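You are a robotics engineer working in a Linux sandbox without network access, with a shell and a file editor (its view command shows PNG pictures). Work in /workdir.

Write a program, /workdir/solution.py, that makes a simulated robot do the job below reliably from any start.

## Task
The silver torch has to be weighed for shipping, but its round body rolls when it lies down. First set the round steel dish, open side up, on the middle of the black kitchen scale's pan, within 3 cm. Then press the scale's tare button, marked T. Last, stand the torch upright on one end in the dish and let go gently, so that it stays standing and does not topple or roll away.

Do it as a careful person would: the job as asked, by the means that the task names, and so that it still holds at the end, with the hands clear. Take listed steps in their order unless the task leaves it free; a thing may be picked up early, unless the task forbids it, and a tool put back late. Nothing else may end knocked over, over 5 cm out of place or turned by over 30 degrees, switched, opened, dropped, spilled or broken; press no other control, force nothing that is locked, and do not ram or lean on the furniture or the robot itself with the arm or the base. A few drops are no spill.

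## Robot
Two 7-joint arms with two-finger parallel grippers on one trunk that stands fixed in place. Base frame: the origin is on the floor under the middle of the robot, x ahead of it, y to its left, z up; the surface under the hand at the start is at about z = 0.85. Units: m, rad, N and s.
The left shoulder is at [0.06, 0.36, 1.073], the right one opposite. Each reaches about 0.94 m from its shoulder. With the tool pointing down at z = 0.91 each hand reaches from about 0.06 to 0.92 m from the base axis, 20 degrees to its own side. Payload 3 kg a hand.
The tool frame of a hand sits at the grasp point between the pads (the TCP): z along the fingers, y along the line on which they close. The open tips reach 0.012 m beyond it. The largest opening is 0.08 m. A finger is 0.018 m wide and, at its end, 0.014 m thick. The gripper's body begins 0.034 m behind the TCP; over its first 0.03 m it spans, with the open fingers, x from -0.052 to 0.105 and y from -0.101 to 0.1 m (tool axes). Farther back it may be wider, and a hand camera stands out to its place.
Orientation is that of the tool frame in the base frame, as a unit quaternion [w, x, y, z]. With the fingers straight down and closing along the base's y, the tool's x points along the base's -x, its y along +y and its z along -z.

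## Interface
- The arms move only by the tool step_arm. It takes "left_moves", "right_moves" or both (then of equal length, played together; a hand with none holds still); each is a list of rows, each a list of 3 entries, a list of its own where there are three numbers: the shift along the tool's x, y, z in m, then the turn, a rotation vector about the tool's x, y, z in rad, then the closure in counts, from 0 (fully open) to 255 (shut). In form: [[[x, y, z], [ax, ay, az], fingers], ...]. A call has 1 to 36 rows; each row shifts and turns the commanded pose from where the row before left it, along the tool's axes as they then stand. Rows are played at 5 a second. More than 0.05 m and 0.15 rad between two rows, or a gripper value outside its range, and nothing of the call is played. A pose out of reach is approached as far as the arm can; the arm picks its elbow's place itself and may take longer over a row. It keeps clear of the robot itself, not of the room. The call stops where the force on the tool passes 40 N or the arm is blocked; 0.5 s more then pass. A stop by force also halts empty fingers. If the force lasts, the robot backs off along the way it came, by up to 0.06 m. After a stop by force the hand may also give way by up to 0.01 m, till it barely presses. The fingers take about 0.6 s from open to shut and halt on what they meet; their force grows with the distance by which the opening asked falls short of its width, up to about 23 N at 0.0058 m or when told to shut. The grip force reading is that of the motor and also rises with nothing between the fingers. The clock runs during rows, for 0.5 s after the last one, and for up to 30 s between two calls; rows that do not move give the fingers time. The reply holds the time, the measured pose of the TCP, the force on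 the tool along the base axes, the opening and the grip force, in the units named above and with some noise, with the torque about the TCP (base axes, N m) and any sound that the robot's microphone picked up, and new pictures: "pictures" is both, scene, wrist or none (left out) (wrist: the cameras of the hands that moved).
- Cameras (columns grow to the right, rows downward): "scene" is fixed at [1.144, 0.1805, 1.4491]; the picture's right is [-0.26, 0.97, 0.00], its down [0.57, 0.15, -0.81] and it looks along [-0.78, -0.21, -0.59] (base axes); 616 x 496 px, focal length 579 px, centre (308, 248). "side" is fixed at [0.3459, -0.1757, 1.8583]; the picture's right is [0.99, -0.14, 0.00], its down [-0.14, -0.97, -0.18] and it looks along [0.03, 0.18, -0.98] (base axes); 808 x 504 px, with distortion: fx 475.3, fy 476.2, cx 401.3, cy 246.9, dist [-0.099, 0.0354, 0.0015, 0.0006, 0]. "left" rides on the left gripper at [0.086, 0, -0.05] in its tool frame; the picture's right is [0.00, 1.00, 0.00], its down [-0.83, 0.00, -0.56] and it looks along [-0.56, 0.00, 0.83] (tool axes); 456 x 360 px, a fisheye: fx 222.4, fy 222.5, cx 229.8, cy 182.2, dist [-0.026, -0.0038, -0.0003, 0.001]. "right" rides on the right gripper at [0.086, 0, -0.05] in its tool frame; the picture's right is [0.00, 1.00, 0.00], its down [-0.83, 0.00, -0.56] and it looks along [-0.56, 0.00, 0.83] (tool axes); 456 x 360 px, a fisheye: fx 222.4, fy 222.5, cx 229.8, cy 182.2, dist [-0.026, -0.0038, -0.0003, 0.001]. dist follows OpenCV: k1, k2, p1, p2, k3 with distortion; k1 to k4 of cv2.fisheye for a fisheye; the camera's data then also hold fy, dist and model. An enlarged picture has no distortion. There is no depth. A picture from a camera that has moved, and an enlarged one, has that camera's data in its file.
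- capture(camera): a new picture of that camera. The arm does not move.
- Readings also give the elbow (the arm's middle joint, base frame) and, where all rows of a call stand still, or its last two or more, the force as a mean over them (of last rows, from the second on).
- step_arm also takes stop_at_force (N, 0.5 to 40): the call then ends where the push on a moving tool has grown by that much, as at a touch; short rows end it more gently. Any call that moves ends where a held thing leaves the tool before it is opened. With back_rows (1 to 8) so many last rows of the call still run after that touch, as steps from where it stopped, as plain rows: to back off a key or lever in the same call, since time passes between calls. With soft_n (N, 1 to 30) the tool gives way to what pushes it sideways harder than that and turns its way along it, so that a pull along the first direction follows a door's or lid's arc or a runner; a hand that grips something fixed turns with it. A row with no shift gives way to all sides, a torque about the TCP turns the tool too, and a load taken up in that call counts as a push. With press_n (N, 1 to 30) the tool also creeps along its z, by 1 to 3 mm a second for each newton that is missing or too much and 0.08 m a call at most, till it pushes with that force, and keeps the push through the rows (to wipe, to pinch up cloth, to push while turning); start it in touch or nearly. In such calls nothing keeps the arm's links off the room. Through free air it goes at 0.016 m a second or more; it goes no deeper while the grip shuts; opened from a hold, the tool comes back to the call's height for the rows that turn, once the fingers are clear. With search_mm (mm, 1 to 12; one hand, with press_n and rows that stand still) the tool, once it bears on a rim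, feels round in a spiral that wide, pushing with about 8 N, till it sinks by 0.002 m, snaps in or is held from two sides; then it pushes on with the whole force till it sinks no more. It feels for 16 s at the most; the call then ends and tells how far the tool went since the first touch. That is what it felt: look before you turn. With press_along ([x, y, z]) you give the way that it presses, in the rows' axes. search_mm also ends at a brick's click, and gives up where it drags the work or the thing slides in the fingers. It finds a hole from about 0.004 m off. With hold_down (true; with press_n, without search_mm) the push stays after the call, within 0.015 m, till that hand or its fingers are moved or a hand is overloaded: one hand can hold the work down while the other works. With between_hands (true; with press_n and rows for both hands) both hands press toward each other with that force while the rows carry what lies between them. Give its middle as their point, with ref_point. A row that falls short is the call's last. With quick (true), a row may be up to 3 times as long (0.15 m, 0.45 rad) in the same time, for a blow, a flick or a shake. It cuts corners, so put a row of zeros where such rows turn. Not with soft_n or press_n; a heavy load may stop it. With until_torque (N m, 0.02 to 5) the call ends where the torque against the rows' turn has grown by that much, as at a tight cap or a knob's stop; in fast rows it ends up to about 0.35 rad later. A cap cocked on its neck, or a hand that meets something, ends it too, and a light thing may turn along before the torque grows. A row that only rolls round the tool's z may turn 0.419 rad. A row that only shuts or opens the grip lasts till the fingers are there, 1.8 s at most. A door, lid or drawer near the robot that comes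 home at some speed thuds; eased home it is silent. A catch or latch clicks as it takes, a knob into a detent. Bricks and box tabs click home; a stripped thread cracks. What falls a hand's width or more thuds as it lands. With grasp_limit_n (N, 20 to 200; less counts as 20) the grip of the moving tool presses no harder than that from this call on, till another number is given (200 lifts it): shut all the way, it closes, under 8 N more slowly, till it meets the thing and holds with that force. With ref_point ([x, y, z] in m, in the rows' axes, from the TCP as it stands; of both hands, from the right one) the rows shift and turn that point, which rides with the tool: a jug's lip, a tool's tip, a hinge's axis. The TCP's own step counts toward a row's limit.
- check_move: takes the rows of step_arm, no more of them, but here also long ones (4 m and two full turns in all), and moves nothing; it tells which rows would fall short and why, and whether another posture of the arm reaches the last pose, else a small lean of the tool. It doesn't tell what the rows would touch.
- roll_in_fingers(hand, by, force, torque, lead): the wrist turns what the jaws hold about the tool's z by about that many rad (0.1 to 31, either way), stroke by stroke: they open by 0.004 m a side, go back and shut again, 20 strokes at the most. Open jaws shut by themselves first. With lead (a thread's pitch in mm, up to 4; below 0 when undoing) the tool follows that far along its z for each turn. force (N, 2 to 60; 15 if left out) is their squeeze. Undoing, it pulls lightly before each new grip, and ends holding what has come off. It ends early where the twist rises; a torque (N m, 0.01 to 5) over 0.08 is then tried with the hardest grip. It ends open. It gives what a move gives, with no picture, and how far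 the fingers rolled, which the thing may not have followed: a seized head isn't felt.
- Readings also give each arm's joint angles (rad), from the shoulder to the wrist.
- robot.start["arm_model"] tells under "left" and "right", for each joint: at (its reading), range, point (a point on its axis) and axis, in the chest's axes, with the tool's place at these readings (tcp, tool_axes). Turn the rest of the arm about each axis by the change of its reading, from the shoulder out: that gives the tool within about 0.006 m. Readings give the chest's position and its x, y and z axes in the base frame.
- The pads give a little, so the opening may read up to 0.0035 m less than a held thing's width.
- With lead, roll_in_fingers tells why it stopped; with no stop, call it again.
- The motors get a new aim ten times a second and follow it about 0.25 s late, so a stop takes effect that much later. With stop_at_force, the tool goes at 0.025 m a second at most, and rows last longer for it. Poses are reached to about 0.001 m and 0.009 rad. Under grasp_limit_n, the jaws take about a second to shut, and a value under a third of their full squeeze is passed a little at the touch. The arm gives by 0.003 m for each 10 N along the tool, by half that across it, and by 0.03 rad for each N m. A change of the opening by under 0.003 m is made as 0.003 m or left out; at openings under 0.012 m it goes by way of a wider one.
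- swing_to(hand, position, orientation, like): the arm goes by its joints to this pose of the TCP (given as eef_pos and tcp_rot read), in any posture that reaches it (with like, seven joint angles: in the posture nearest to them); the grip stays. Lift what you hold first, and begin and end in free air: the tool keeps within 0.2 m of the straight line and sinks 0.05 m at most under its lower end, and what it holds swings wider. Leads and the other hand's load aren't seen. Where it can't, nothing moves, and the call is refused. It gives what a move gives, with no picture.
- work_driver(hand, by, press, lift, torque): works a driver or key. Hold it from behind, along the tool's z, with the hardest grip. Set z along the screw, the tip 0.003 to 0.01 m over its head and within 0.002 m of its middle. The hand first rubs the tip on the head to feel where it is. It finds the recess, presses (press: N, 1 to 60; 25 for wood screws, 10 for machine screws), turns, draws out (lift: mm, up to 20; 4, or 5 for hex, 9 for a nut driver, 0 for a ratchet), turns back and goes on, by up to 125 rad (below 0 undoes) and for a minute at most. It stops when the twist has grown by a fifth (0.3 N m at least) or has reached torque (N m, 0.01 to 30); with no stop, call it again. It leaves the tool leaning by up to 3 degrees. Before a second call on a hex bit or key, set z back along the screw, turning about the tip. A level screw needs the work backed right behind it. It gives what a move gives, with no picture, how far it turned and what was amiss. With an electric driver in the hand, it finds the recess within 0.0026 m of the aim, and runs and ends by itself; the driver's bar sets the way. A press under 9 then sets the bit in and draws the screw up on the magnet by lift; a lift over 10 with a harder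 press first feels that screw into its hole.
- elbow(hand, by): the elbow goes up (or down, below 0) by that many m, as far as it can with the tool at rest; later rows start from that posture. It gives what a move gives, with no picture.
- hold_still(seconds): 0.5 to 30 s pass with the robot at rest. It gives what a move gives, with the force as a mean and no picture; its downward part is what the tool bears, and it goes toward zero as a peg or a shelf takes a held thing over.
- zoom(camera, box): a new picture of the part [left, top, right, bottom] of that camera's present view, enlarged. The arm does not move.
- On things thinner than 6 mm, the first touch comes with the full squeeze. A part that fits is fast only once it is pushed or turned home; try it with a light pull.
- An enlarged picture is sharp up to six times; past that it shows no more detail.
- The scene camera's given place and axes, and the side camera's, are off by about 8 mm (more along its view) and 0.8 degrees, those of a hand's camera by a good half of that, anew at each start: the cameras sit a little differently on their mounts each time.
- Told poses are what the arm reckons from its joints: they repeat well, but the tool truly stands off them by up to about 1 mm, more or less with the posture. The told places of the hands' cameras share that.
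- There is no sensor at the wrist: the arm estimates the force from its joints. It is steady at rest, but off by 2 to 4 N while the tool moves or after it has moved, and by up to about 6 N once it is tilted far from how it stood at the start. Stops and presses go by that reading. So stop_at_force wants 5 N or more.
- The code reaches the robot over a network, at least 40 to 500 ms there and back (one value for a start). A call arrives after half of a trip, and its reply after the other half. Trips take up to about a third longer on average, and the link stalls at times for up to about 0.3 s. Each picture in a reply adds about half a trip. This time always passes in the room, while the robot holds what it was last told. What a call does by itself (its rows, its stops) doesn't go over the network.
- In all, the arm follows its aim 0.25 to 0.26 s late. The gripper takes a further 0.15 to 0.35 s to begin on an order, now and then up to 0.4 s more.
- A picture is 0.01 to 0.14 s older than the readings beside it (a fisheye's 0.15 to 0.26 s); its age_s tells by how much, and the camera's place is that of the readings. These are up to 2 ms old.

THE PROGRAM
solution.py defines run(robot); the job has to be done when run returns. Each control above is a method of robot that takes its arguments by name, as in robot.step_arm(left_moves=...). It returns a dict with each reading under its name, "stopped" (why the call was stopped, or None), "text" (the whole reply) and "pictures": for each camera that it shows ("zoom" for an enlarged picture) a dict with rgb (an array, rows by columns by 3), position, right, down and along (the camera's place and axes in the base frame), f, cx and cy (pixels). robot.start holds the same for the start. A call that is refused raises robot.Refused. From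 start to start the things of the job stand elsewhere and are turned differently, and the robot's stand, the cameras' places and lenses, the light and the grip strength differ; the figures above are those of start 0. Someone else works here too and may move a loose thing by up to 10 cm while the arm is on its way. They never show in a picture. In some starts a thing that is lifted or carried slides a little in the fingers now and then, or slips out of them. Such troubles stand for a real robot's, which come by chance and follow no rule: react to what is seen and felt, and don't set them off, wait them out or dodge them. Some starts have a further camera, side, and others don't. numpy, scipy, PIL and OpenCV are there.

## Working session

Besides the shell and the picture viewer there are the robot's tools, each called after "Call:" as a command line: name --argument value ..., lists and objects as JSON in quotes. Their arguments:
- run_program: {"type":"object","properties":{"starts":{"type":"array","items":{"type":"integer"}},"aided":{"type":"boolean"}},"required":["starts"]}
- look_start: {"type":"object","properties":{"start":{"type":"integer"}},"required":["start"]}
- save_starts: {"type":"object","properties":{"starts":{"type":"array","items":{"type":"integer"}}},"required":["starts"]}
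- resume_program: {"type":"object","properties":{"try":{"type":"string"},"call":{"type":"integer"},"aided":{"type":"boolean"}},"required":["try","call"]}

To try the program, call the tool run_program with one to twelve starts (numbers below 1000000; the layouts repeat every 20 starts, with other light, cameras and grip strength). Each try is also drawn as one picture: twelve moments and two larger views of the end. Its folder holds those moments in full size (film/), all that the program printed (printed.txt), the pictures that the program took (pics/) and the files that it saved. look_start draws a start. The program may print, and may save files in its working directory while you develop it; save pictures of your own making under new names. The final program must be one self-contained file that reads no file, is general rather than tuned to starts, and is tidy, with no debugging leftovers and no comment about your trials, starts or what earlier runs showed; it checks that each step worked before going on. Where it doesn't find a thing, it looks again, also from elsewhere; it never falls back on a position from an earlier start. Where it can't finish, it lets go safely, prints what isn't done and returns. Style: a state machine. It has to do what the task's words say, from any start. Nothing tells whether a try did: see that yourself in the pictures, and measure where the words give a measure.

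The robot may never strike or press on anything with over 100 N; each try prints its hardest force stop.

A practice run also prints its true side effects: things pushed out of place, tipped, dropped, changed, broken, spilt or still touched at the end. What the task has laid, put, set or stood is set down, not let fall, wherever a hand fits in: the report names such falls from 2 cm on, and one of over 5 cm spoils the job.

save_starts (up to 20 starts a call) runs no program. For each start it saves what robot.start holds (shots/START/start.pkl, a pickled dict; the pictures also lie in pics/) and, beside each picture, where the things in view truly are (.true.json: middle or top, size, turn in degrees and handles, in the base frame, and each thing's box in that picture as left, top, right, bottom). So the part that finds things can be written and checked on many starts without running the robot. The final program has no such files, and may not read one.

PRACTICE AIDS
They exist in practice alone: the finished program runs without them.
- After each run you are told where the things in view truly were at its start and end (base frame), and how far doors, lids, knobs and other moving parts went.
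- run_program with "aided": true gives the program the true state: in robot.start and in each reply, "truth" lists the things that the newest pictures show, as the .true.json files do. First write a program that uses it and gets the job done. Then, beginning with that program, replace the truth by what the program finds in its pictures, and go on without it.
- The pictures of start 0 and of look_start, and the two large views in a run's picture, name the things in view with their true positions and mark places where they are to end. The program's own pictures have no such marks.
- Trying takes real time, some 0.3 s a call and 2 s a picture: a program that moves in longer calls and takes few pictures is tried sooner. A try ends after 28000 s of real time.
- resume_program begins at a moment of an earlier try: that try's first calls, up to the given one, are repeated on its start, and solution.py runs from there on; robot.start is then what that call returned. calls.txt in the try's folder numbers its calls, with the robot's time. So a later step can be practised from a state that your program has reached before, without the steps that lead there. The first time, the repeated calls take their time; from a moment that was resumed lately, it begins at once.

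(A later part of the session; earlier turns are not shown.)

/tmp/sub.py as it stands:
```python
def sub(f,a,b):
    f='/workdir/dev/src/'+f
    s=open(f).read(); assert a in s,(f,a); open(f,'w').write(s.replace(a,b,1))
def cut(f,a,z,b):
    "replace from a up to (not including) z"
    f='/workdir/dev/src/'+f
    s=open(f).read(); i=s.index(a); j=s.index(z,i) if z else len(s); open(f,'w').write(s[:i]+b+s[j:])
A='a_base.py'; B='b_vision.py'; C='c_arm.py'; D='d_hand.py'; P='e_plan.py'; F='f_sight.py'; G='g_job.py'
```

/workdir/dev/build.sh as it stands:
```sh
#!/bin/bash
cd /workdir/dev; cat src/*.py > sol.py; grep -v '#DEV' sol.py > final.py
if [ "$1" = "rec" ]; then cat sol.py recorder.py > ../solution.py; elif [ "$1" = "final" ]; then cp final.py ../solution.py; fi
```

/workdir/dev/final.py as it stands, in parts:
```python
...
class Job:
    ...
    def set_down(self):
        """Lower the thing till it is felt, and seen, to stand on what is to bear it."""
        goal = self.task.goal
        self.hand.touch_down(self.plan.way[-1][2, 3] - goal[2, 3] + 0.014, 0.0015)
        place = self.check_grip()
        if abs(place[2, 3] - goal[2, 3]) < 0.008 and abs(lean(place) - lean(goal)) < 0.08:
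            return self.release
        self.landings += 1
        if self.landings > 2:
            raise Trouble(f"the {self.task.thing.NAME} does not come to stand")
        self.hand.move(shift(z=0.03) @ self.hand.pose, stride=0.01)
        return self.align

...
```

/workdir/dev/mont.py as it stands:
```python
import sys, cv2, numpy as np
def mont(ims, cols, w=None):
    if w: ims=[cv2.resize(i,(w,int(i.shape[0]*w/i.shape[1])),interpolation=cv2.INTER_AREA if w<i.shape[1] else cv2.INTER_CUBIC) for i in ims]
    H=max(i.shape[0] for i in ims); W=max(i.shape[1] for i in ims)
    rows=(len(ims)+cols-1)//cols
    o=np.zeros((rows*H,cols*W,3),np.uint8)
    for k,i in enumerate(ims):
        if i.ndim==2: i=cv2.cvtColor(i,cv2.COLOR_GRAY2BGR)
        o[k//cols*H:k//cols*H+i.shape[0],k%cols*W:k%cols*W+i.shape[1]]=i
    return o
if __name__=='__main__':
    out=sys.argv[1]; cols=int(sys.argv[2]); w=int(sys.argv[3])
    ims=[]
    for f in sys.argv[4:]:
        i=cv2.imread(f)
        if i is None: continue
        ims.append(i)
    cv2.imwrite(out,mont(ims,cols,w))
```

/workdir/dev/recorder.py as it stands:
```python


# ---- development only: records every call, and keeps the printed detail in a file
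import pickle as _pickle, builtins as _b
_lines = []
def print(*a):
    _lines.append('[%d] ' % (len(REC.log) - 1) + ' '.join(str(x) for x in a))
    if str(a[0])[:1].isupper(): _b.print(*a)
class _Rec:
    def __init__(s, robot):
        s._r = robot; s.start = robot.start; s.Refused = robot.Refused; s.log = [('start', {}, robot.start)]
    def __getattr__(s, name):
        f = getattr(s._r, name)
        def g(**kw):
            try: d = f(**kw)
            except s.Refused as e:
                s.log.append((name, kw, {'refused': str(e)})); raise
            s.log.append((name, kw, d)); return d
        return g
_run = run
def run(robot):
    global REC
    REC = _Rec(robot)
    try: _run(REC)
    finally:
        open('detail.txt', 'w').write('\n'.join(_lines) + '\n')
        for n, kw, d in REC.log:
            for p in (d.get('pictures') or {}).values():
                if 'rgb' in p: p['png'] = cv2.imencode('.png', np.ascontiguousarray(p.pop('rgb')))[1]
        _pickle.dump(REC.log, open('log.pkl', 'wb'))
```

View /workdir/runs/019_start483/film.png

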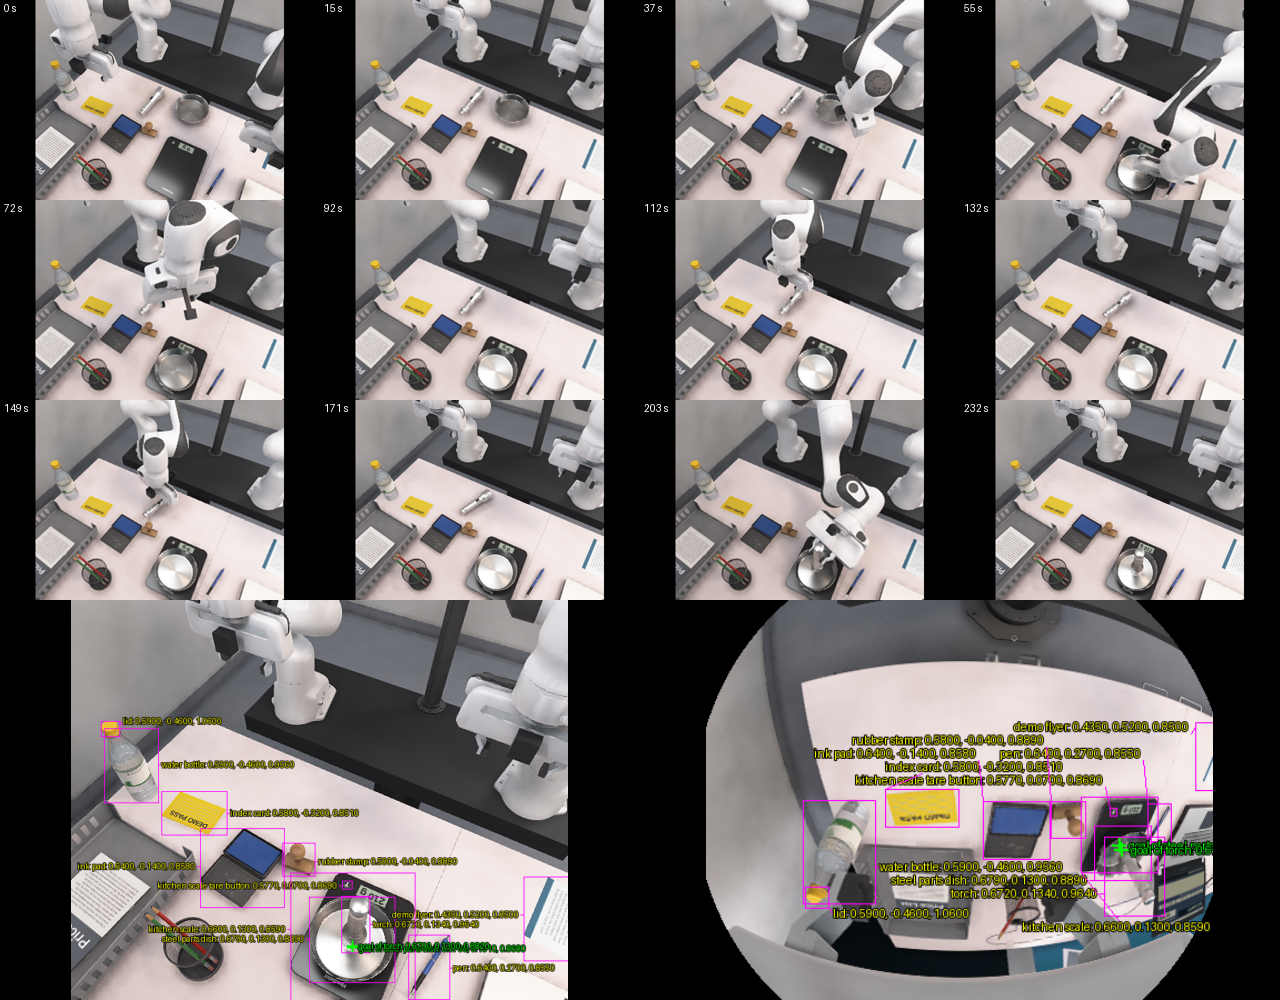

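```bash
cd /workdir; cat > /tmp/e45.py <<'E'
from sub import *
sub(G,'abs(place[2, 3] - goal[2, 3]) < 0.008 and','abs(place[2, 3] - goal[2, 3]) < 0.01 and')
E
cd /tmp && python /tmp/e45.py; cd /workdir/dev; ./build.sh final; awk 'length>100{print FILENAME":"FNR": "length": "$0}' final.py; python -c "import sys; sys.path.insert(0,'/workdir'); import solution"; md5sum ../solution.py; cp ../solution.py /tmp/final_021.py
```

```text
279feee4e06dce630e2148bda05d6e82  ../solution.py
```

Call:
run_program --starts '[1190,1291,1392,1493,1594,1695,1796,1897,1998,2099]' --aided false

```text
start 1190: the program ran to its end; ended at 139 s after 86 calls; force stops 0; side effects: none; picture: runs/021_start1190/film.png
truly, at the start (base frame, m): steel parts dish middle [0.404, 0.145, 0.871], turned -14.0 degrees; kitchen scale pan top [0.678, 0.131, 0.868], turned -87.0 degrees; kitchen scale tare button middle [0.577, 0.07, 0.869], slid to -0.0 (shut 0.0, open 0.002); torch middle [0.403, -0.147, 0.872], turned 168.0 degrees; parts dish top [0.404, 0.145, 0.864], turned -14.0 degrees; lid middle [0.59, -0.46, 1.06], turned -70.0 degrees; grey laptop right key middle [0.675, 0.423, 0.873], slid to -0.0 (shut 0.0, open 0.002); grey laptop down key middle [0.675, 0.441, 0.873], slid to -0.0 (shut 0.0, open 0.002); grey laptop end key middle [0.693, 0.423, 0.873], slid to -0.0 (shut 0.0, open 0.002); grey laptop up key middle [0.674, 0.459, 0.873], slid to -0.0 (shut 0.0, open 0.002); grey laptop pgdn key middle [0.71, 0.423, 0.873], slid to -0.0 (shut 0.0, open 0.002); grey laptop shift key middle [0.692, 0.457, 0.873], slid to -0.0 (shut 0.0, open 0.002); grey laptop left key middle [0.674, 0.476, 0.873], slid to -0.0 (shut 0.0, open 0.002); pen middle [0.64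, 0.27, 0.855], turned -10.0 degrees; grey laptop enter key middle [0.71, 0.452, 0.873], slid to -0.0 (shut 0.0, open 0.002); grey laptop pgup key middle [0.728, 0.423, 0.873], slid to -0.0 (shut 0.0, open 0.002)
truly, at the end (base frame, m): steel parts dish middle [0.679, 0.133, 0.889], turned -38.0 degrees; kitchen scale pan top [0.678, 0.131, 0.868], turned -87.0 degrees; kitchen scale tare button middle [0.577, 0.07, 0.869], slid to -0.0 (shut 0.0, open 0.002); torch middle [0.67, 0.131, 0.964], turned 52.0 degrees; parts dish top [0.679, 0.133, 0.882], turned -38.0 degrees; lid middle [0.59, -0.46, 1.06], turned -70.0 degrees; water bottle middle [0.59, -0.46, 0.956], turned -70.0 degrees; index card middle [0.58, -0.32, 0.851], turned -85.0 degrees; pen middle [0.64, 0.27, 0.855], turned -10.0 degrees; ink pad middle [0.64, -0.14, 0.858], turned -94.0 degrees; rubber stamp middle [0.58, -0.04, 0.889], turned -82.0 degrees; demo flyer middle [0.435, 0.52, 0.85], its own corners [[0.351, 0.423, 0.85], [0.498, 0.408, 0.85], [0.52, 0.617, 0.85], [0.373, 0.632, 0.85]], 100% lying open; kitchen scale middle [0.66, 0.13, 0.859], turned -87.0 degrees; grey laptop right key middle [0.675, 0.423, 0.873], slid to -0.0 (shut 0.0, open 0.002); grey laptop down key middle [0.675, 0.441, 0.873], slid to -0.0 (shut 0.0, open 0.002)
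truly, parts that move: kitchen scale tare button slides from 0 (shut) to 2 (open) mm: -0 at the start, -0 to 1.5 on the way, -0 at the end; grey laptop right key slides from 0 (shut) to 2 (open) mm: -0 at the start, -0 to -0 on the way, -0 at the end; grey laptop down key slides from 0 (shut) to 2 (open) mm: -0 at the start, -0 to -0 on the way, -0 at the end; grey laptop end key slides from 0 (shut) to 2 (open) mm: -0 at the start, -0 to -0 on the way, -0 at the end; grey laptop up key slides from 0 (shut) to 2 (open) mm: -0 at the start, -0 to -0 on the way, -0 at the end; grey laptop pgdn key slides from 0 (shut) to 2 (open) mm: -0 at the start, -0 to -0 on the way, -0 at the end; grey laptop shift key slides from 0 (shut) to 2 (open) mm: -0 at the start, -0 to -0 on the way, -0 at the end; grey laptop left key slides from 0 (shut) to 2 (open) mm: -0 at the start, -0 to -0 on the way, -0 at the end
Done: the dish is on the pan, the scale is tared and the torch stands in the dish.

start 1291: the program ran to its end; ended at 174 s after 113 calls; force stops 0; side effects: none; picture: runs/021_start1291/film.png
truly, at the start (base frame, m): steel parts dish middle [0.389, 0.084, 0.871], turned 90.0 degrees; kitchen scale pan top [0.678, 0.181, 0.868], turned -87.0 degrees; kitchen scale tare button middle [0.577, 0.12, 0.869], slid to -0.0 (shut 0.0, open 0.002); torch middle [0.44, -0.209, 0.872], turned 77.0 degrees; parts dish top [0.389, 0.084, 0.864], turned 90.0 degrees; lid middle [0.59, -0.41, 1.06], turned -70.0 degrees; water bottle middle [0.59, -0.41, 0.956], turned -70.0 degrees; index card middle [0.58, -0.27, 0.851], turned -85.0 degrees; pen middle [0.64, 0.32, 0.855], turned -10.0 degrees; ink pad middle [0.64, -0.09, 0.858], turned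 -94.0 degrees; kitchen scale middle [0.66, 0.18, 0.859], turned -87.0 degrees; grey laptop right key middle [0.675, 0.473, 0.873], slid to -0.0 (shut 0.0, open 0.002); grey laptop end key middle [0.693, 0.473, 0.873], slid to -0.0 (shut 0.0, open 0.002); grey laptop down key middle [0.675, 0.491, 0.873], slid to -0.0 (shut 0.0, open 0.002); rubber stamp middle [0.58, 0.01, 0.889], turned -82.0 degrees; pencil middle [0.823, -0.067, 0.927], turned -90.0 degrees
truly, at the end (base frame, m): steel parts dish middle [0.684, 0.179, 0.889], turned 118.0 degrees; kitchen scale pan top [0.678, 0.181, 0.868], turned -87.0 degrees; kitchen scale tare button middle [0.577, 0.12, 0.869], slid to -0.0 (shut 0.0, open 0.002); torch middle [0.68, 0.176, 0.964], turned -4.0 degrees; parts dish top [0.684, 0.179, 0.882], turned 118.0 degrees; water bottle middle [0.59, -0.41, 0.956], turned -70.0 degrees; index card middle [0.58, -0.27, 0.851], turned -85.0 degrees; pen middle [0.64, 0.32, 0.855], turned -10.0 degrees; kitchen scale middle [0.66, 0.18, 0.859], turned -87.0 degrees; ink pad middle [0.64, -0.09, 0.858], turned -94.0 degrees; rubber stamp middle [0.58, 0.01, 0.889], turned -82.0 degrees
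truly, parts that move: kitchen scale tare button slides from 0 (shut) to 2 (open) mm: -0 at the start, -0 to 1.5 on the way, -0 at the end; grey laptop right key slides from 0 (shut) to 2 (open) mm: -0 at the start, -0 to -0 on the way, -0 at the end; grey laptop end key slides from 0 (shut) to 2 (open) mm: -0 at the start, -0 to -0 on the way, -0 at the end; grey laptop down key slides from 0 (shut) to 2 (open) mm: -0 at the start, -0 to -0 on the way, -0 at the end; grey laptop shift key slides from 0 (shut) to 2 (open) mm: -0 at the start, -0 to -0 on the way, -0 at the end; grey laptop enter key slides from 0 (shut) to 2 (open) mm: -0 at the start, -0 to -0 on the way, -0 at the end; grey laptop backslash key slides from 0 (shut) to 2 (open) mm: -0 at the start, -0 to -0 on the way, -0 at the end; right cupboard left door turns from 0 (shut) to 100 (open) degrees: 0 at the start, 0 to 0 on the way, 0 at the end
Setback in carry: the load has slipped out of the fingers
Done: the dish is on the pan, the scale is tared and the torch stands in the dish.

start 1392: the program ran to its end; ended at 337 s after 197 calls; force stops 0; side effects: none; picture: runs/021_start1392/film.png
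truly, at the start (base frame, m): steel parts dish middle [0.455, 0.032, 0.871], turned -179.0 degrees; kitchen scale pan top [0.678, 0.181, 0.868], turned -87.0 degrees; kitchen scale tare button middle [0.577, 0.12, 0.869], slid to -0.0 (shut 0.0, open 0.002); torch middle [0.397, -0.237, 0.872], turned 8.0 degrees; parts dish top [0.455, 0.032, 0.864], turned -179.0 degrees; lid middle [0.59, -0.41, 1.06], turned -70.0 degrees; pen middle [0.64, 0.32, 0.855], turned -10.0 degrees; kitchen scale middle [0.66, 0.18, 0.859], turned -87.0 degrees; ink pad middle [0.64, -0.09, 0.858], turned -94.0 degrees; index card middle [0.58, -0.27, 0.851], turned -85.0 degrees; rubber stamp middle [0.58, 0.01, 0.889], turned -82.0 degrees; grey laptop right key middle [0.675, 0.473, 0.873], slid to -0.0 (shut 0.0, open 0.002); water bottle middle [0.59, -0.41, 0.956], turned -70.0 degrees; grey laptop end key middle [0.693, 0.473, 0.873], slid to -0.0 (shut 0.0, open 0.002); grey laptop down key middle [0.675, 0.491, 0.873], slid to -0.0 (shut 0.0, open 0.002); grey laptop pgdn key middle [0.71, 0.473, 0.873], slid to -0.0 (shut 0.0, open 0.002)
truly, at the end (base frame, m): steel parts dish middle [0.676, 0.173, 0.889], turned 153.0 degrees; kitchen scale pan top [0.678, 0.181, 0.868], turned -87.0 degrees; kitchen scale tare button middle [0.577, 0.12, 0.869], slid to -0.0 (shut 0.0, open 0.002); torch middle [0.666, 0.174, 0.964], turned -17.0 degrees; parts dish top [0.676, 0.173, 0.882], turned 153.0 degrees; lid middle [0.59, -0.41, 1.06], turned -70.0 degrees; water bottle middle [0.59, -0.41, 0.956], turned -70.0 degrees; index card middle [0.58, -0.27, 0.851], turned -85.0 degrees; pen middle [0.64, 0.32, 0.855], turned -10.0 degrees; kitchen scale middle [0.66, 0.18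, 0.859], turned -87.0 degrees; ink pad middle [0.64, -0.09, 0.858], turned -94.0 degrees; rubber stamp middle [0.58, 0.01, 0.889], turned -82.0 degrees
truly, parts that move: kitchen scale tare button slides from 0 (shut) to 2 (open) mm: -0 at the start, -0 to 1.4 on the way, -0 at the end; grey laptop right key slides from 0 (shut) to 2 (open) mm: -0 at the start, -0 to -0 on the way, -0 at the end; grey laptop end key slides from 0 (shut) to 2 (open) mm: -0 at the start, -0 to -0 on the way, -0 at the end; grey laptop down key slides from 0 (shut) to 2 (open) mm: -0 at the start, -0 to -0 on the way, -0 at the end; grey laptop pgdn key slides from 0 (shut) to 2 (open) mm: -0 at the start, -0 to -0 on the way, -0 at the end; grey laptop pgup key slides from 0 (shut) to 2 (open) mm: -0 at the start, -0 to -0 on the way, -0 at the end; grey laptop up key slides from 0 (shut) to 2 (open) mm: -0 at the start, -0 to -0 on the way, -0 at the end; right cupboard right door turns from 0 (shut) to 100 (open) degrees: 0 at the start, 0 to 0 on the way, 0 at the end
Setback in close_in: the torch was not found
Setback in survey: the torch was not found
Setback in carry: the load has slipped out of the fingers
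The torch is not where it was seen before.
Setback in close_in: the torch was not found
Setback in survey: the torch was not found
Done: the dish is on the pan, the scale is tared and the torch stands in the dish.

start 1493: the program ran to its end; ended at 308 s after 147 calls; force stops 0; side effects: none; picture: runs/021_start1493/film.png
truly, at the start (base frame, m): steel parts dish middle [0.391, 0.077, 0.871], turned -112.0 degrees; kitchen scale pan top [0.678, 0.081, 0.868], turned -87.0 degrees; kitchen scale tare button middle [0.577, 0.021, 0.869], slid to -0.0 (shut 0.0, open 0.002); torch middle [0.469, -0.224, 0.872], turned -71.0 degrees; parts dish top [0.391, 0.077, 0.864], turned -112.0 degrees; pen middle [0.64, 0.22, 0.855], turned -10.0 degrees; grey laptop right key middle [0.675, 0.373, 0.873], slid to -0.0 (shut 0.0, open 0.002); grey laptop down key middle [0.675, 0.391, 0.873], slid to -0.0 (shut 0.0, open 0.002); grey laptop end key middle [0.692, 0.373, 0.873], slid to -0.0 (shut 0.0, open 0.002); rubber stamp middle [0.58, -0.09, 0.889], turned -82.0 degrees; grey laptop up key middle [0.674, 0.409, 0.873], slid to -0.0 (shut 0.0, open 0.002); grey laptop pgdn key middle [0.71, 0.373, 0.873], slid to -0.0 (shut 0.0, open 0.002); grey laptop shift key middle [0.692, 0.407, 0.873], slid to -0.0 (shut 0.0, open 0.002); grey laptop left key middle [0.674, 0.427, 0.873], slid to -0.0 (shut 0.0, open 0.002); grey laptop pgup key middle [0.728, 0.374, 0.873], slid to -0.0 (shut 0.0, open 0.002); grey laptop enter key middle [0.71, 0.402, 0.873], slid to -0.0 (shut 0.0, open 0.002)
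truly, at the end (base frame, m): steel parts dish middle [0.677, 0.074, 0.889], turned -162.0 degrees; kitchen scale pan top [0.678, 0.081, 0.868], turned -87.0 degrees; kitchen scale tare button middle [0.577, 0.021, 0.869], slid to -0.0 (shut 0.0, open 0.002); torch middle [0.679, 0.082, 0.964], turned -18.0 degrees; parts dish top [0.677, 0.074, 0.882], turned -162.0 degrees; lid middle [0.59, -0.51, 1.06], turned -70.0 degrees; grey laptop right key middle [0.675, 0.373, 0.873], slid to -0.0 (shut 0.0, open 0.002); water bottle middle [0.59, -0.51, 0.956], turned -70.0 degrees; grey laptop end key middle [0.692, 0.373, 0.873], slid to -0.0 (shut 0.0, open 0.002); grey laptop down key middle [0.675, 0.391, 0.873], slid to -0.0 (shut 0.0, open 0.002); grey laptop pgdn key middle [0.71, 0.373, 0.873], slid to -0.0 (shut 0.0, open 0.002); grey laptop up key middle [0.674, 0.409, 0.873], slid to -0.0 (shut 0.0, open 0.002); grey laptop pgup key middle [0.728, 0.374, 0.873], slid to -0.0 (shut 0.0, open 0.002); grey laptop shift key middle [0.692, 0.407, 0.873], slid to -0.0 (shut 0.0, open 0.002); grey laptop enter key middle [0.71, 0.402, 0.873], slid to -0.0 (shut 0.0, open 0.002); grey laptop home key middle [0.746, 0.374, 0.873], slid to -0.0 (shut 0.0, open 0.002)
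truly, parts that move: kitchen scale tare button slides from 0 (shut) to 2 (open) mm: -0 at the start, -0 to 1.5 on the way, -0 at the end; grey laptop right key slides from 0 (shut) to 2 (open) mm: -0 at the start, -0 to -0 on the way, -0 at the end; grey laptop down key slides from 0 (shut) to 2 (open) mm: -0 at the start, -0 to -0 on the way, -0 at the end; grey laptop end key slides from 0 (shut) to 2 (open) mm: -0 at the start, -0 to -0 on the way, -0 at the end; grey laptop up key slides from 0 (shut) to 2 (open) mm: -0 at the start, -0 to -0 on the way, -0 at the end; grey laptop pgdn key slides from 0 (shut) to 2 (open) mm: -0 at the start, -0 to -0 on the way, -0 at the end; grey laptop shift key slides from 0 (shut) to 2 (open) mm: -0 at the start, -0 to -0 on the way, -0 at the end; grey laptop left key slides from 0 (shut) to 2 (open) mm: -0 at the start, -0 to -0 on the way, -0 at the end
Setback in close_in: the torch was not found
Setback in survey: the torch was not found
Setback in survey: the dish was not found
Done: the dish is on the pan, the scale is tared and the torch stands in the dish.

start 1594: the program ran to its end; ended at 241 s after 109 calls; force stops 0; side effects: none; picture: runs/021_start1594/film.png
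truly, at the start (base frame, m): steel parts dish middle [0.528, 0.193, 0.871], turned -175.0 degrees; kitchen scale pan top [0.778, 0.131, 0.868], turned -87.0 degrees; kitchen scale tare button middle [0.677, 0.071, 0.869], slid to -0.0 (shut 0.0, open 0.002); torch middle [0.474, -0.276, 0.872], turned -132.0 degrees; parts dish top [0.528, 0.193, 0.864], turned -175.0 degrees; rubber stamp middle [0.68, -0.04, 0.889], turned -82.0 degrees; ink pad middle [0.74, -0.14, 0.858], turned -94.0 degrees; lid middle [0.69, -0.46, 1.06], turned -70.0 degrees; index card middle [0.68, -0.32, 0.851], turned -85.0 degrees; demo flyer middle [0.535, 0.52, 0.85], its own corners [[0.45, 0.423, 0.85], [0.598, 0.408, 0.85], [0.62, 0.617, 0.85], [0.472, 0.632, 0.85]], 100% lying open; pen middle [0.74, 0.27, 0.855], turned -10.0 degrees; water bottle middle [0.69, -0.46, 0.956], turned -70.0 degrees; grey laptop right key middle [0.775, 0.423, 0.873], slid to -0.0 (shut 0.0, open 0.002); grey laptop down key middle [0.775, 0.441, 0.873], slid to -0.0 (shut 0.0, open 0.002); grey laptop up key middle [0.774, 0.459, 0.873], slid to -0.0 (shut 0.0, open 0.002); grey laptop end key middle [0.792, 0.423, 0.873], slid to -0.0 (shut 0.0, open 0.002)
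truly, at the end (base frame, m): steel parts dish middle [0.779, 0.134, 0.889], turned -138.0 degrees; kitchen scale pan top [0.778, 0.131, 0.868], turned -87.0 degrees; kitchen scale tare button middle [0.677, 0.071, 0.869], slid to -0.0 (shut 0.0, open 0.002); torch middle [0.77, 0.137, 0.964], turned -49.0 degrees; parts dish top [0.779, 0.134, 0.882], turned -138.0 degrees; lid middle [0.69, -0.46, 1.06], turned -70.0 degrees; rubber stamp middle [0.68, -0.04, 0.889], turned -82.0 degrees; ink pad middle [0.74, -0.14, 0.858], turned -94.0 degrees; index card middle [0.68, -0.32, 0.851], turned -85.0 degrees; kitchen scale middle [0.76, 0.13, 0.859], turned -87.0 degrees; pen middle [0.74, 0.27, 0.855], turned -10.0 degrees; water bottle middle [0.69, -0.46, 0.956], turned -70.0 degrees
truly, parts that move: kitchen scale tare button slides from 0 (shut) to 2 (open) mm: -0 at the start, -0 to 1.5 on the way, -0 at the end; grey laptop right key slides from 0 (shut) to 2 (open) mm: -0 at the start, -0 to -0 on the way, -0 at the end; grey laptop down key slides from 0 (shut) to 2 (open) mm: -0 at the start, -0 to -0 on the way, -0 at the end; grey laptop up key slides from 0 (shut) to 2 (open) mm: -0 at the start, -0 to -0 on the way, -0 at the end; grey laptop end key slides from 0 (shut) to 2 (open) mm: -0 at the start, -0 to -0 on the way, -0 at the end; grey laptop left key slides from 0 (shut) to 2 (open) mm: -0 at the start, -0 to -0 on the way, -0 at the end; grey laptop shift key slides from 0 (shut) to 2 (open) mm: -0 at the start, -0 to -0 on the way, -0 at the end; grey laptop pgdn key slides from 0 (shut) to 2 (open) mm: -0 at the start, -0 to -0 on the way, -0 at the end
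Setback in close_in: the torch was not found
Done: the dish is on the pan, the scale is tared and the torch stands in the dish.

start 1695: the program ran to its end; ended at 276 s after 149 calls; force stops 0; side effects: none; picture: runs/021_start1695/film.png
truly, at the start (base frame, m): steel parts dish middle [0.447, 0.114, 0.871], turned -9.0 degrees; kitchen scale pan top [0.678, 0.081, 0.868], turned -87.0 degrees; kitchen scale tare button middle [0.577, 0.02, 0.869], slid to -0.0 (shut 0.0, open 0.002); torch middle [0.418, -0.398, 0.872], turned 81.0 degrees; parts dish top [0.447, 0.114, 0.864], turned -9.0 degrees; ink pad middle [0.64, -0.19, 0.858], turned -94.0 degrees; lid middle [0.59, -0.51, 1.06], turned -70.0 degrees; pencil middle [0.823, -0.167, 0.927], turned -90.0 degrees; pen middle [0.64, 0.22, 0.855], turned -10.0 degrees; pencil middle [0.837, -0.167, 0.927], turned -90.0 degrees; rubber stamp middle [0.58, -0.09, 0.889], turned -82.0 degrees; index card middle [0.58, -0.37, 0.851], turned -85.0 degrees; kitchen scale middle [0.66, 0.08, 0.859], turned -87.0 degrees; pen pot middle [0.83, -0.15, 0.899], turned -90.0 degrees; grey laptop right key middle [0.675, 0.373, 0.873], slid to -0.0 (shut 0.0, open 0.002); water bottle middle [0.59, -0.51, 0.956], turned -70.0 degrees
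truly, at the end (base frame, m): steel parts dish middle [0.679, 0.079, 0.889], turned -36.0 degrees; kitchen scale pan top [0.678, 0.081, 0.868], turned -87.0 degrees; kitchen scale tare button middle [0.577, 0.02, 0.869], slid to -0.0 (shut 0.0, open 0.002); torch middle [0.676, 0.08, 0.964], turned -50.0 degrees; parts dish top [0.679, 0.079, 0.882], turned -36.0 degrees; lid middle [0.59, -0.51, 1.06], turned -70.0 degrees; rubber stamp middle [0.58, -0.09, 0.889], turned -82.0 degrees; index card middle [0.58, -0.37, 0.851], turned -85.0 degrees; ink pad middle [0.64, -0.19, 0.858], turned -94.0 degrees; demo flyer middle [0.435, 0.47, 0.85], its own corners [[0.351, 0.373, 0.85], [0.498, 0.358, 0.85], [0.52, 0.567, 0.85], [0.372, 0.582, 0.85]], 100% lying open; pen middle [0.64, 0.22, 0.855], turned -10.0 degrees; water bottle middle [0.59, -0.51, 0.956], turned -70.0 degrees; grey laptop right key middle [0.675, 0.373, 0.873], slid to -0.0 (shut 0.0, open 0.002); grey laptop down key middle [0.675, 0.391, 0.873], slid to -0.0 (shut 0.0, open 0.002); grey laptop up key middle [0.674, 0.409, 0.873], slid to -0.0 (shut 0.0, open 0.002); grey laptop end key middle [0.693, 0.373, 0.873], slid to -0.0 (shut 0.0, open 0.002)
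truly, parts that move: kitchen scale tare button slides from 0 (shut) to 2 (open) mm: -0 at the start, -0 to 1.5 on the way, -0 at the end; grey laptop right key slides from 0 (shut) to 2 (open) mm: -0 at the start, -0 to -0 on the way, -0 at the end; grey laptop down key slides from 0 (shut) to 2 (open) mm: -0 at the start, -0 to -0 on the way, -0 at the end; grey laptop up key slides from 0 (shut) to 2 (open) mm: -0 at the start, -0 to -0 on the way, -0 at the end; grey laptop end key slides from 0 (shut) to 2 (open) mm: -0 at the start, -0 to -0 on the way, -0 at the end; grey laptop pgdn key slides from 0 (shut) to 2 (open) mm: -0 at the start, -0 to -0 on the way, -0 at the end; grey laptop pgup key slides from 0 (shut) to 2 (open) mm: -0 at the start, -0 to -0 on the way, -0 at the end; grey laptop left key slides from 0 (shut) to 2 (open) mm: -0 at the start, -0 to -0 on the way, -0 at the end
Setback in carry: the load has slipped out of the fingers
Setback in align: the load has slipped out of the fingers
Done: the dish is on the pan, the scale is tared and the torch stands in the dish.

start 1796: the program ran to its end; ended at 178 s after 92 calls; force stops 0; side effects: none; picture: runs/021_start1796/film.png
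truly, at the start (base frame, m): steel parts dish middle [0.365, 0.21, 0.871], turned 128.0 degrees; kitchen scale pan top [0.628, 0.181, 0.868], turned -87.0 degrees; kitchen scale tare button middle [0.527, 0.12, 0.869], slid to -0.0 (shut 0.0, open 0.002); torch middle [0.379, -0.283, 0.872], turned 147.0 degrees; parts dish top [0.365, 0.21, 0.864], turned 128.0 degrees; lid middle [0.54, -0.41, 1.06], turned -70.0 degrees; ink pad middle [0.59, -0.09, 0.858], turned -94.0 degrees; index card middle [0.53, -0.27, 0.851], turned -85.0 degrees; rubber stamp middle [0.53, 0.01, 0.889], turned -82.0 degrees; water bottle middle [0.54, -0.41, 0.956], turned -70.0 degrees; pencil middle [0.773, -0.067, 0.927], turned -90.0 degrees; pencil middle [0.787, -0.067, 0.927], turned -90.0 degrees; pen pot middle [0.78, -0.05, 0.899], turned -90.0 degrees; pen middle [0.59, 0.32, 0.855], turned -10.0 degrees; leaflet tray middle [0.8, -0.3, 0.882], turned -92.0 degrees; kitchen scale middle [0.61, 0.18, 0.859], turned -87.0 degrees
truly, at the end (base frame, m): steel parts dish middle [0.631, 0.185, 0.889], turned 98.0 degrees; kitchen scale pan top [0.628, 0.181, 0.868], turned -87.0 degrees; kitchen scale tare button middle [0.527, 0.12, 0.869], slid to -0.0 (shut 0.0, open 0.002); torch middle [0.627, 0.189, 0.964], turned -1.0 degrees; parts dish top [0.631, 0.185, 0.882], turned 98.0 degrees; lid middle [0.54, -0.41, 1.06], turned -70.0 degrees; water bottle middle [0.54, -0.41, 0.956], turned -70.0 degrees; index card middle [0.53, -0.27, 0.851], turned -85.0 degrees; pen middle [0.59, 0.32, 0.855], turned -10.0 degrees; kitchen scale middle [0.61, 0.18, 0.859], turned -87.0 degrees; ink pad middle [0.59, -0.09, 0.858], turned -94.0 degrees; rubber stamp middle [0.53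, 0.01, 0.889], turned -82.0 degrees; grey laptop right key middle [0.625, 0.473, 0.873], slid to -0.0 (shut 0.0, open 0.002); grey laptop down key middle [0.625, 0.491, 0.873], slid to -0.0 (shut 0.0, open 0.002); grey laptop end key middle [0.643, 0.473, 0.873], slid to -0.0 (shut 0.0, open 0.002)
truly, parts that move: kitchen scale tare button slides from 0 (shut) to 2 (open) mm: -0 at the start, -0 to 1.4 on the way, -0 at the end; grey laptop right key slides from 0 (shut) to 2 (open) mm: -0 at the start, -0 to -0 on the way, -0 at the end; grey laptop down key slides from 0 (shut) to 2 (open) mm: -0 at the start, -0 to -0 on the way, -0 at the end; grey laptop end key slides from 0 (shut) to 2 (open) mm: -0 at the start, -0 to -0 on the way, -0 at the end; grey laptop up key slides from 0 (shut) to 2 (open) mm: -0 at the start, -0 to -0 on the way, -0 at the end; grey laptop left key slides from 0 (shut) to 2 (open) mm: -0 at the start, -0 to -0 on the way, -0 at the end; grey laptop ctrl key slides from 0 (shut) to 2 (open) mm: -0 at the start, -0 to -0 on the way, -0 at the end; grey laptop alt key slides from 0 (shut) to 2 (open) mm: -0 at the start, -0 to -0 on the way, -0 at the end
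Done: the dish is on the pan, the scale is tared and the torch stands in the dish.

start 1897: the program ran to its end; ended at 348 s after 191 calls; force stops 0; side effects: none; picture: runs/021_start1897/film.png
truly, at the start (base frame, m): steel parts dish middle [0.363, 0.098, 0.871], turned -90.0 degrees; kitchen scale pan top [0.628, 0.081, 0.868], turned -87.0 degrees; kitchen scale tare button middle [0.527, 0.02, 0.869], slid to -0.0 (shut 0.0, open 0.002); torch middle [0.341, -0.342, 0.872], turned -113.0 degrees; parts dish top [0.363, 0.098, 0.864], turned -90.0 degrees; lid middle [0.54, -0.51, 1.06], turned -70.0 degrees; water bottle middle [0.54, -0.51, 0.956], turned -70.0 degrees; index card middle [0.53, -0.37, 0.851], turned -85.0 degrees; ink pad middle [0.59, -0.19, 0.858], turned -94.0 degrees; pen middle [0.59, 0.22, 0.855], turned -10.0 degrees; pencil middle [0.773, -0.167, 0.927], turned -90.0 degrees; kitchen scale middle [0.61, 0.08, 0.859], turned -87.0 degrees; pencil middle [0.787, -0.167, 0.927], turned -90.0 degrees; grey laptop right key middle [0.625, 0.373, 0.873], slid to -0.0 (shut 0.0, open 0.002); rubber stamp middle [0.53, -0.09, 0.889], turned -82.0 degrees; grey laptop end key middle [0.643, 0.373, 0.873], slid to -0.0 (shut 0.0, open 0.002)
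truly, at the end (base frame, m): steel parts dish middle [0.627, 0.077, 0.889], turned -72.0 degrees; kitchen scale pan top [0.628, 0.081, 0.868], turned -87.0 degrees; kitchen scale tare button middle [0.527, 0.02, 0.869], slid to -0.0 (shut 0.0, open 0.002); torch middle [0.626, 0.074, 0.964], turned -29.0 degrees; parts dish top [0.627, 0.077, 0.882], turned -72.0 degrees; lid middle [0.54, -0.51, 1.06], turned -70.0 degrees; pencil middle [0.773, -0.167, 0.927], turned -90.0 degrees; grey laptop end key middle [0.643, 0.373, 0.873], slid to -0.0 (shut 0.0, open 0.002); grey laptop right key middle [0.625, 0.373, 0.873], slid to -0.0 (shut 0.0, open 0.002); grey laptop pgdn key middle [0.66, 0.373, 0.873], slid to -0.0 (shut 0.0, open 0.002); grey laptop pgup key middle [0.678, 0.373, 0.873], slid to -0.0 (shut 0.0, open 0.002); grey laptop down key middle [0.625, 0.391, 0.873], slid to -0.0 (shut 0.0, open 0.002); grey laptop home key middle [0.696, 0.374, 0.873], slid to -0.0 (shut 0.0, open 0.002); pencil middle [0.787, -0.167, 0.927], turned -90.0 degrees; grey laptop backslash key middle [0.678, 0.396, 0.873], slid to -0.0 (shut 0.0, open 0.002); grey laptop enter key middle [0.66, 0.402, 0.873], slid to -0.0 (shut 0.0, open 0.002)
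truly, parts that move: kitchen scale tare button slides from 0 (shut) to 2 (open) mm: -0 at the start, -0 to 1.4 on the way, -0 at the end; grey laptop right key slides from 0 (shut) to 2 (open) mm: -0 at the start, -0 to -0 on the way, -0 at the end; grey laptop end key slides from 0 (shut) to 2 (open) mm: -0 at the start, -0 to -0 on the way, -0 at the end; grey laptop down key slides from 0 (shut) to 2 (open) mm: -0 at the start, -0 to -0 on the way, -0 at the end; grey laptop up key slides from 0 (shut) to 2 (open) mm: -0 at the start, -0 to -0 on the way, -0 at the end; grey laptop left key slides from 0 (shut) to 2 (open) mm: -0 at the start, -0 to -0 on the way, -0 at the end; grey laptop shift key slides from 0 (shut) to 2 (open) mm: -0 at the start, -0 to -0 on the way, -0 at the end; grey laptop pgdn key slides from 0 (shut) to 2 (open) mm: -0 at the start, -0 to -0 on the way, -0 at the end
Setback in carry: the load has slipped out of the fingers
Setback in close_in: the dish was not found
Setback in close_in: the dish was not found
Setback in survey: the torch was not found
Done: the dish is on the pan, the scale is tared and the torch stands in the dish.

start 1998: the program ran to its end; ended at 166 s after 87 calls; force stops 0; side effects: none; picture: runs/021_start1998/film.png
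truly, at the start (base frame, m): steel parts dish middle [0.405, 0.204, 0.871], turned -127.0 degrees; kitchen scale pan top [0.678, 0.131, 0.868], turned -87.0 degrees; kitchen scale tare button middle [0.577, 0.071, 0.869], slid to -0.0 (shut 0.0, open 0.002); torch middle [0.44, -0.09, 0.872], turned 78.0 degrees; parts dish top [0.405, 0.204, 0.864], turned -127.0 degrees; grey laptop down key middle [0.675, 0.441, 0.873], slid to -0.0 (shut 0.0, open 0.002); grey laptop up key middle [0.674, 0.459, 0.873], slid to -0.0 (shut 0.0, open 0.002); grey laptop right key middle [0.675, 0.423, 0.873], slid to -0.0 (shut 0.0, open 0.002); grey laptop left key middle [0.674, 0.477, 0.873], slid to -0.0 (shut 0.0, open 0.002); grey laptop ctrl key middle [0.674, 0.494, 0.873], slid to -0.0 (shut 0.0, open 0.002); grey laptop alt key middle [0.674, 0.512, 0.873], slid to -0.0 (shut 0.0, open 0.002); grey laptop shift key middle [0.692, 0.457, 0.873], slid to -0.0 (shut 0.0, open 0.002); grey laptop end key middle [0.692, 0.423, 0.873], slid to -0.0 (shut 0.0, open 0.002); grey laptop slash key middle [0.692, 0.49, 0.873], slid to -0.0 (shut 0.0, open 0.002); grey laptop stop key middle [0.692, 0.508, 0.873], slid to -0.0 (shut 0.0, open 0.002); rubber stamp middle [0.58, -0.04, 0.889], turned -82.0 degrees
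truly, at the end (base frame, m): steel parts dish middle [0.679, 0.128, 0.889], turned -120.0 degrees; kitchen scale pan top [0.678, 0.131, 0.868], turned -87.0 degrees; kitchen scale tare button middle [0.577, 0.071, 0.869], slid to -0.0 (shut 0.0, open 0.002); torch middle [0.673, 0.127, 0.964], turned -20.0 degrees; parts dish top [0.679, 0.128, 0.882], turned -120.0 degrees; lid middle [0.59, -0.46, 1.06], turned -70.0 degrees; water bottle middle [0.59, -0.46, 0.956], turned -70.0 degrees; index card middle [0.58, -0.32, 0.851], turned -85.0 degrees; pen middle [0.64, 0.27, 0.855], turned -10.0 degrees; ink pad middle [0.64, -0.14, 0.858], turned -94.0 degrees; rubber stamp middle [0.58, -0.04, 0.889], turned -82.0 degrees; demo flyer middle [0.435, 0.52, 0.85], its own corners [[0.35, 0.423, 0.85], [0.498, 0.408, 0.85], [0.52, 0.617, 0.85], [0.372, 0.632, 0.85]], 100% lying open; kitchen scale middle [0.66, 0.13, 0.859], turned -87.0 degrees; grey laptop right key middle [0.675, 0.423, 0.873], slid to -0.0 (shut 0.0, open 0.002); grey laptop down key middle [0.675, 0.441, 0.873], slid to -0.0 (shut 0.0, open 0.002)
truly, parts that move: kitchen scale tare button slides from 0 (shut) to 2 (open) mm: -0 at the start, -0 to 1.4 on the way, -0 at the end; grey laptop down key slides from 0 (shut) to 2 (open) mm: -0 at the start, -0 to -0 on the way, -0 at the end; grey laptop up key slides from 0 (shut) to 2 (open) mm: -0 at the start, -0 to -0 on the way, -0 at the end; grey laptop right key slides from 0 (shut) to 2 (open) mm: -0 at the start, -0 to -0 on the way, -0 at the end; grey laptop left key slides from 0 (shut) to 2 (open) mm: -0 at the start, -0 to -0 on the way, -0 at the end; grey laptop ctrl key slides from 0 (shut) to 2 (open) mm: -0 at the start, -0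 to -0 on the way, -0 at the end; grey laptop alt key slides from 0 (shut) to 2 (open) mm: -0 at the start, -0 to -0 on the way, -0 at the end; grey laptop shift key slides from 0 (shut) to 2 (open) mm: -0 at the start, -0 to -0 on the way, -0 at the end
Done: the dish is on the pan, the scale is tared and the torch stands in the dish.

start 2099: the program ran to its end; ended at 255 s after 152 calls; force stops 0; side effects: none; picture: runs/021_start2099/film.png
truly, at the start (base frame, m): steel parts dish middle [0.405, 0.205, 0.871], turned 101.0 degrees; kitchen scale pan top [0.678, 0.131, 0.868], turned -87.0 degrees; kitchen scale tare button middle [0.577, 0.07, 0.869], slid to -0.0 (shut 0.0, open 0.002); torch middle [0.473, -0.37, 0.872], turned -103.0 degrees; parts dish top [0.405, 0.205, 0.864], turned 101.0 degrees; rubber stamp middle [0.58, -0.04, 0.889], turned -82.0 degrees; ink pad middle [0.64, -0.14, 0.858], turned -94.0 degrees; lid middle [0.59, -0.46, 1.06], turned -70.0 degrees; pen middle [0.64, 0.27, 0.855], turned -10.0 degrees; kitchen scale middle [0.66, 0.13, 0.859], turned -87.0 degrees; pencil middle [0.823, -0.117, 0.927], turned -90.0 degrees; pencil middle [0.837, -0.117, 0.927], turned -90.0 degrees; index card middle [0.58, -0.32, 0.851], turned -85.0 degrees; pen pot middle [0.83, -0.1, 0.899], turned -90.0 degrees; grey laptop right key middle [0.675, 0.423, 0.873], slid to -0.0 (shut 0.0, open 0.002); water bottle middle [0.59, -0.46, 0.956], turned -70.0 degrees
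truly, at the end (base frame, m): steel parts dish middle [0.679, 0.135, 0.889], turned 135.0 degrees; kitchen scale pan top [0.678, 0.131, 0.868], turned -87.0 degrees; kitchen scale tare button middle [0.577, 0.07, 0.869], slid to -0.0 (shut 0.0, open 0.002); torch middle [0.673, 0.135, 0.964], turned 29.0 degrees; parts dish top [0.679, 0.135, 0.882], turned 135.0 degrees; lid middle [0.59, -0.46, 1.06], turned -70.0 degrees; water bottle middle [0.59, -0.46, 0.956], turned -70.0 degrees; index card middle [0.58, -0.32, 0.851], turned -85.0 degrees; pen middle [0.64, 0.27, 0.855], turned -10.0 degrees; ink pad middle [0.64, -0.14, 0.858], turned -94.0 degrees; rubber stamp middle [0.58, -0.04, 0.889], turned -82.0 degrees; demo flyer middle [0.435, 0.52, 0.85], its own corners [[0.351, 0.423, 0.85], [0.498, 0.408, 0.85], [0.52, 0.617, 0.85], [0.373, 0.632, 0.85]], 100% lying open; kitchen scale middle [0.66, 0.13, 0.859], turned -87.0 degrees; grey laptop right key middle [0.675, 0.423, 0.873], slid to -0.0 (shut 0.0, open 0.002); grey laptop down key middle [0.675, 0.441, 0.873], slid to -0.0 (shut 0.0, open 0.002)
truly, parts that move: kitchen scale tare button slides from 0 (shut) to 2 (open) mm: -0 at the start, -0 to 1.4 on the way, -0 at the end; grey laptop right key slides from 0 (shut) to 2 (open) mm: -0 at the start, -0 to -0 on the way, -0 at the end; grey laptop down key slides from 0 (shut) to 2 (open) mm: -0 at the start, -0 to -0 on the way, -0 at the end; grey laptop end key slides from 0 (shut) to 2 (open) mm: -0 at the start, -0 to -0 on the way, -0 at the end; grey laptop pgdn key slides from 0 (shut) to 2 (open) mm: -0 at the start, -0 to -0 on the way, -0 at the end; grey laptop up key slides from 0 (shut) to 2 (open) mm: -0 at the start, -0 to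 -0 on the way, -0 at the end; grey laptop pgup key slides from 0 (shut) to 2 (open) mm: -0 at the start, -0 to -0 on the way, -0 at the end; grey laptop home key slides from 0 (shut) to 2 (open) mm: -0 at the start, -0 to -0 on the way, -0 at the end
The dish is not where it was seen before.
The dish is not where it was seen before.
Setback in carry: the load has slipped out of the fingers
Done: the dish is on the pan, the scale is tared and the torch stands in the dish.
```

```bash
cd /workdir; for s in 1392 1493 1594 1897; do echo == $s; ls runs/021_start$s/pics | grep png | sed 's/.png//; s/_zoom/z/; s/_left/L/; s/_right/R/; s/_scene/S/' | tr '\n' ' '; echo; done; cat > /tmp/q.py <<'E'
import sys,glob,cv2,numpy as np; sys.path.insert(0,'/workdir/dev')
from mont import mont
ims=[]
for a in sys.argv[2:]:
    s,ns=a.split(':')
    for n in ns.split(','):
        f=glob.glob('/workdir/runs/*_start%s/pics/%03d_*.png'%(s,int(n)))[-1]; im=cv2.imread(f)
        k=270/im.shape[0]; im=cv2.resize(im,None,fx=k,fy=k,interpolation=cv2.INTER_AREA)[:270,:342]; im=np.pad(im,((0,270-im.shape[0]),(0,342-im.shape[1]),(0,0))).copy()
        cv2.putText(im,s+':'+n,(2,14),0,0.5,(0,255,255)); ims.append(im)
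cv2.imwrite('/tmp/x.png',mont(ims,int(sys.argv[1])))
E
```

```text
== 1392
000L 000R 000S 000_side 005L 006R 007S 008z 010z 011z 013z 019R 023R 028R 031R 033R 036R 044L 045R 046S 047z 048z 049z 055L 058L 060z 070L 071R 072S 073z 074z 075z 076z 083L 086L 087z 095L 096R 097S 098z 099z 100z 101z 103z 104z 105z 106z 107z 111L 112R 113S 114z 115z 116z 117z 124R 127R 141L 142R 143S 144z 145z 146z 147z 148z 149z 151z 157R 158z 164R 165z 171L 172R 173S 174z 175z 176z 177z 178z 179z 181z 182z 183z 186L 187R 188S 189z 190z 191z 192z 193z 194z 195z 196z 197z 203L 204z 207L 212L 214L 216L 224L 225R 226S 227z 228z 229z 
== 1493
000L 000R 000S 000_side 006L 007R 008S 009z 011z 012z 014z 015z 021R 025R 031R 033R 036R 045L 046R 047S 048z 049z 050z 057L 060L 071L 072R 073S 074z 075z 076z 077z 083L 087L 088z 096L 097R 098S 099z 100z 101z 102z 104z 105z 106z 107z 108z 112L 113R 114S 115z 116z 117z 118z 120z 121z 127R 130R 137R 139R 142R 150L 151R 152S 153z 154z 155z 156z 157z 158z 159z 160z 164L 165R 166S 167z 168z 169z 170z 171z 173z 174z 175z 176z 
== 1594
000L 000R 000S 000_side 005L 006R 007S 008z 010z 011z 018L 022L 028L 030L 033L 042L 043R 044S 045z 046z 047z 054L 058L 068L 069R 070S 071z 072z 073z 074z 081L 084L 085z 093L 094R 095S 096z 097z 098z 099z 106R 109R 116R 118R 121R 129L 130R 131S 132z 133z 134z 
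== 1897
000L 000R 000S 000_side 006L 007R 008S 009z 011z 012z 019L 023L 028L 030L 033L 042L 043R 044S 045z 046z 047z 048z 050z 051z 052z 053z 054z 061L 065L 075L 076R 077S 078z 079z 080z 081z 083z 084z 085z 086z 087z 088z 095L 098L 111L 112R 113S 114z 115z 116z 117z 118z 119z 120z 122z 123z 124z 125z 126z 132L 133z 139L 140R 141S 142z 143z 144z 145z 147z 148z 149z 150z 151z 157L 158z 164L 165R 166S 167z 168z 169z 170z 175L 179L 180z 184L 186L 189L 196L 197R 198S 199z 200z 201z 202z 203z 204z 205z 206z 208z 211L 212R 213S 214z 215z 216z 217z 218z 219z 220z 221z 
```

```bash
cd /workdir; python /tmp/q.py 4 1392:87,100,101,158,165,176 1493:88,101,154 1594:85 1897:133,158,180,201
```

```text
(no output)
```

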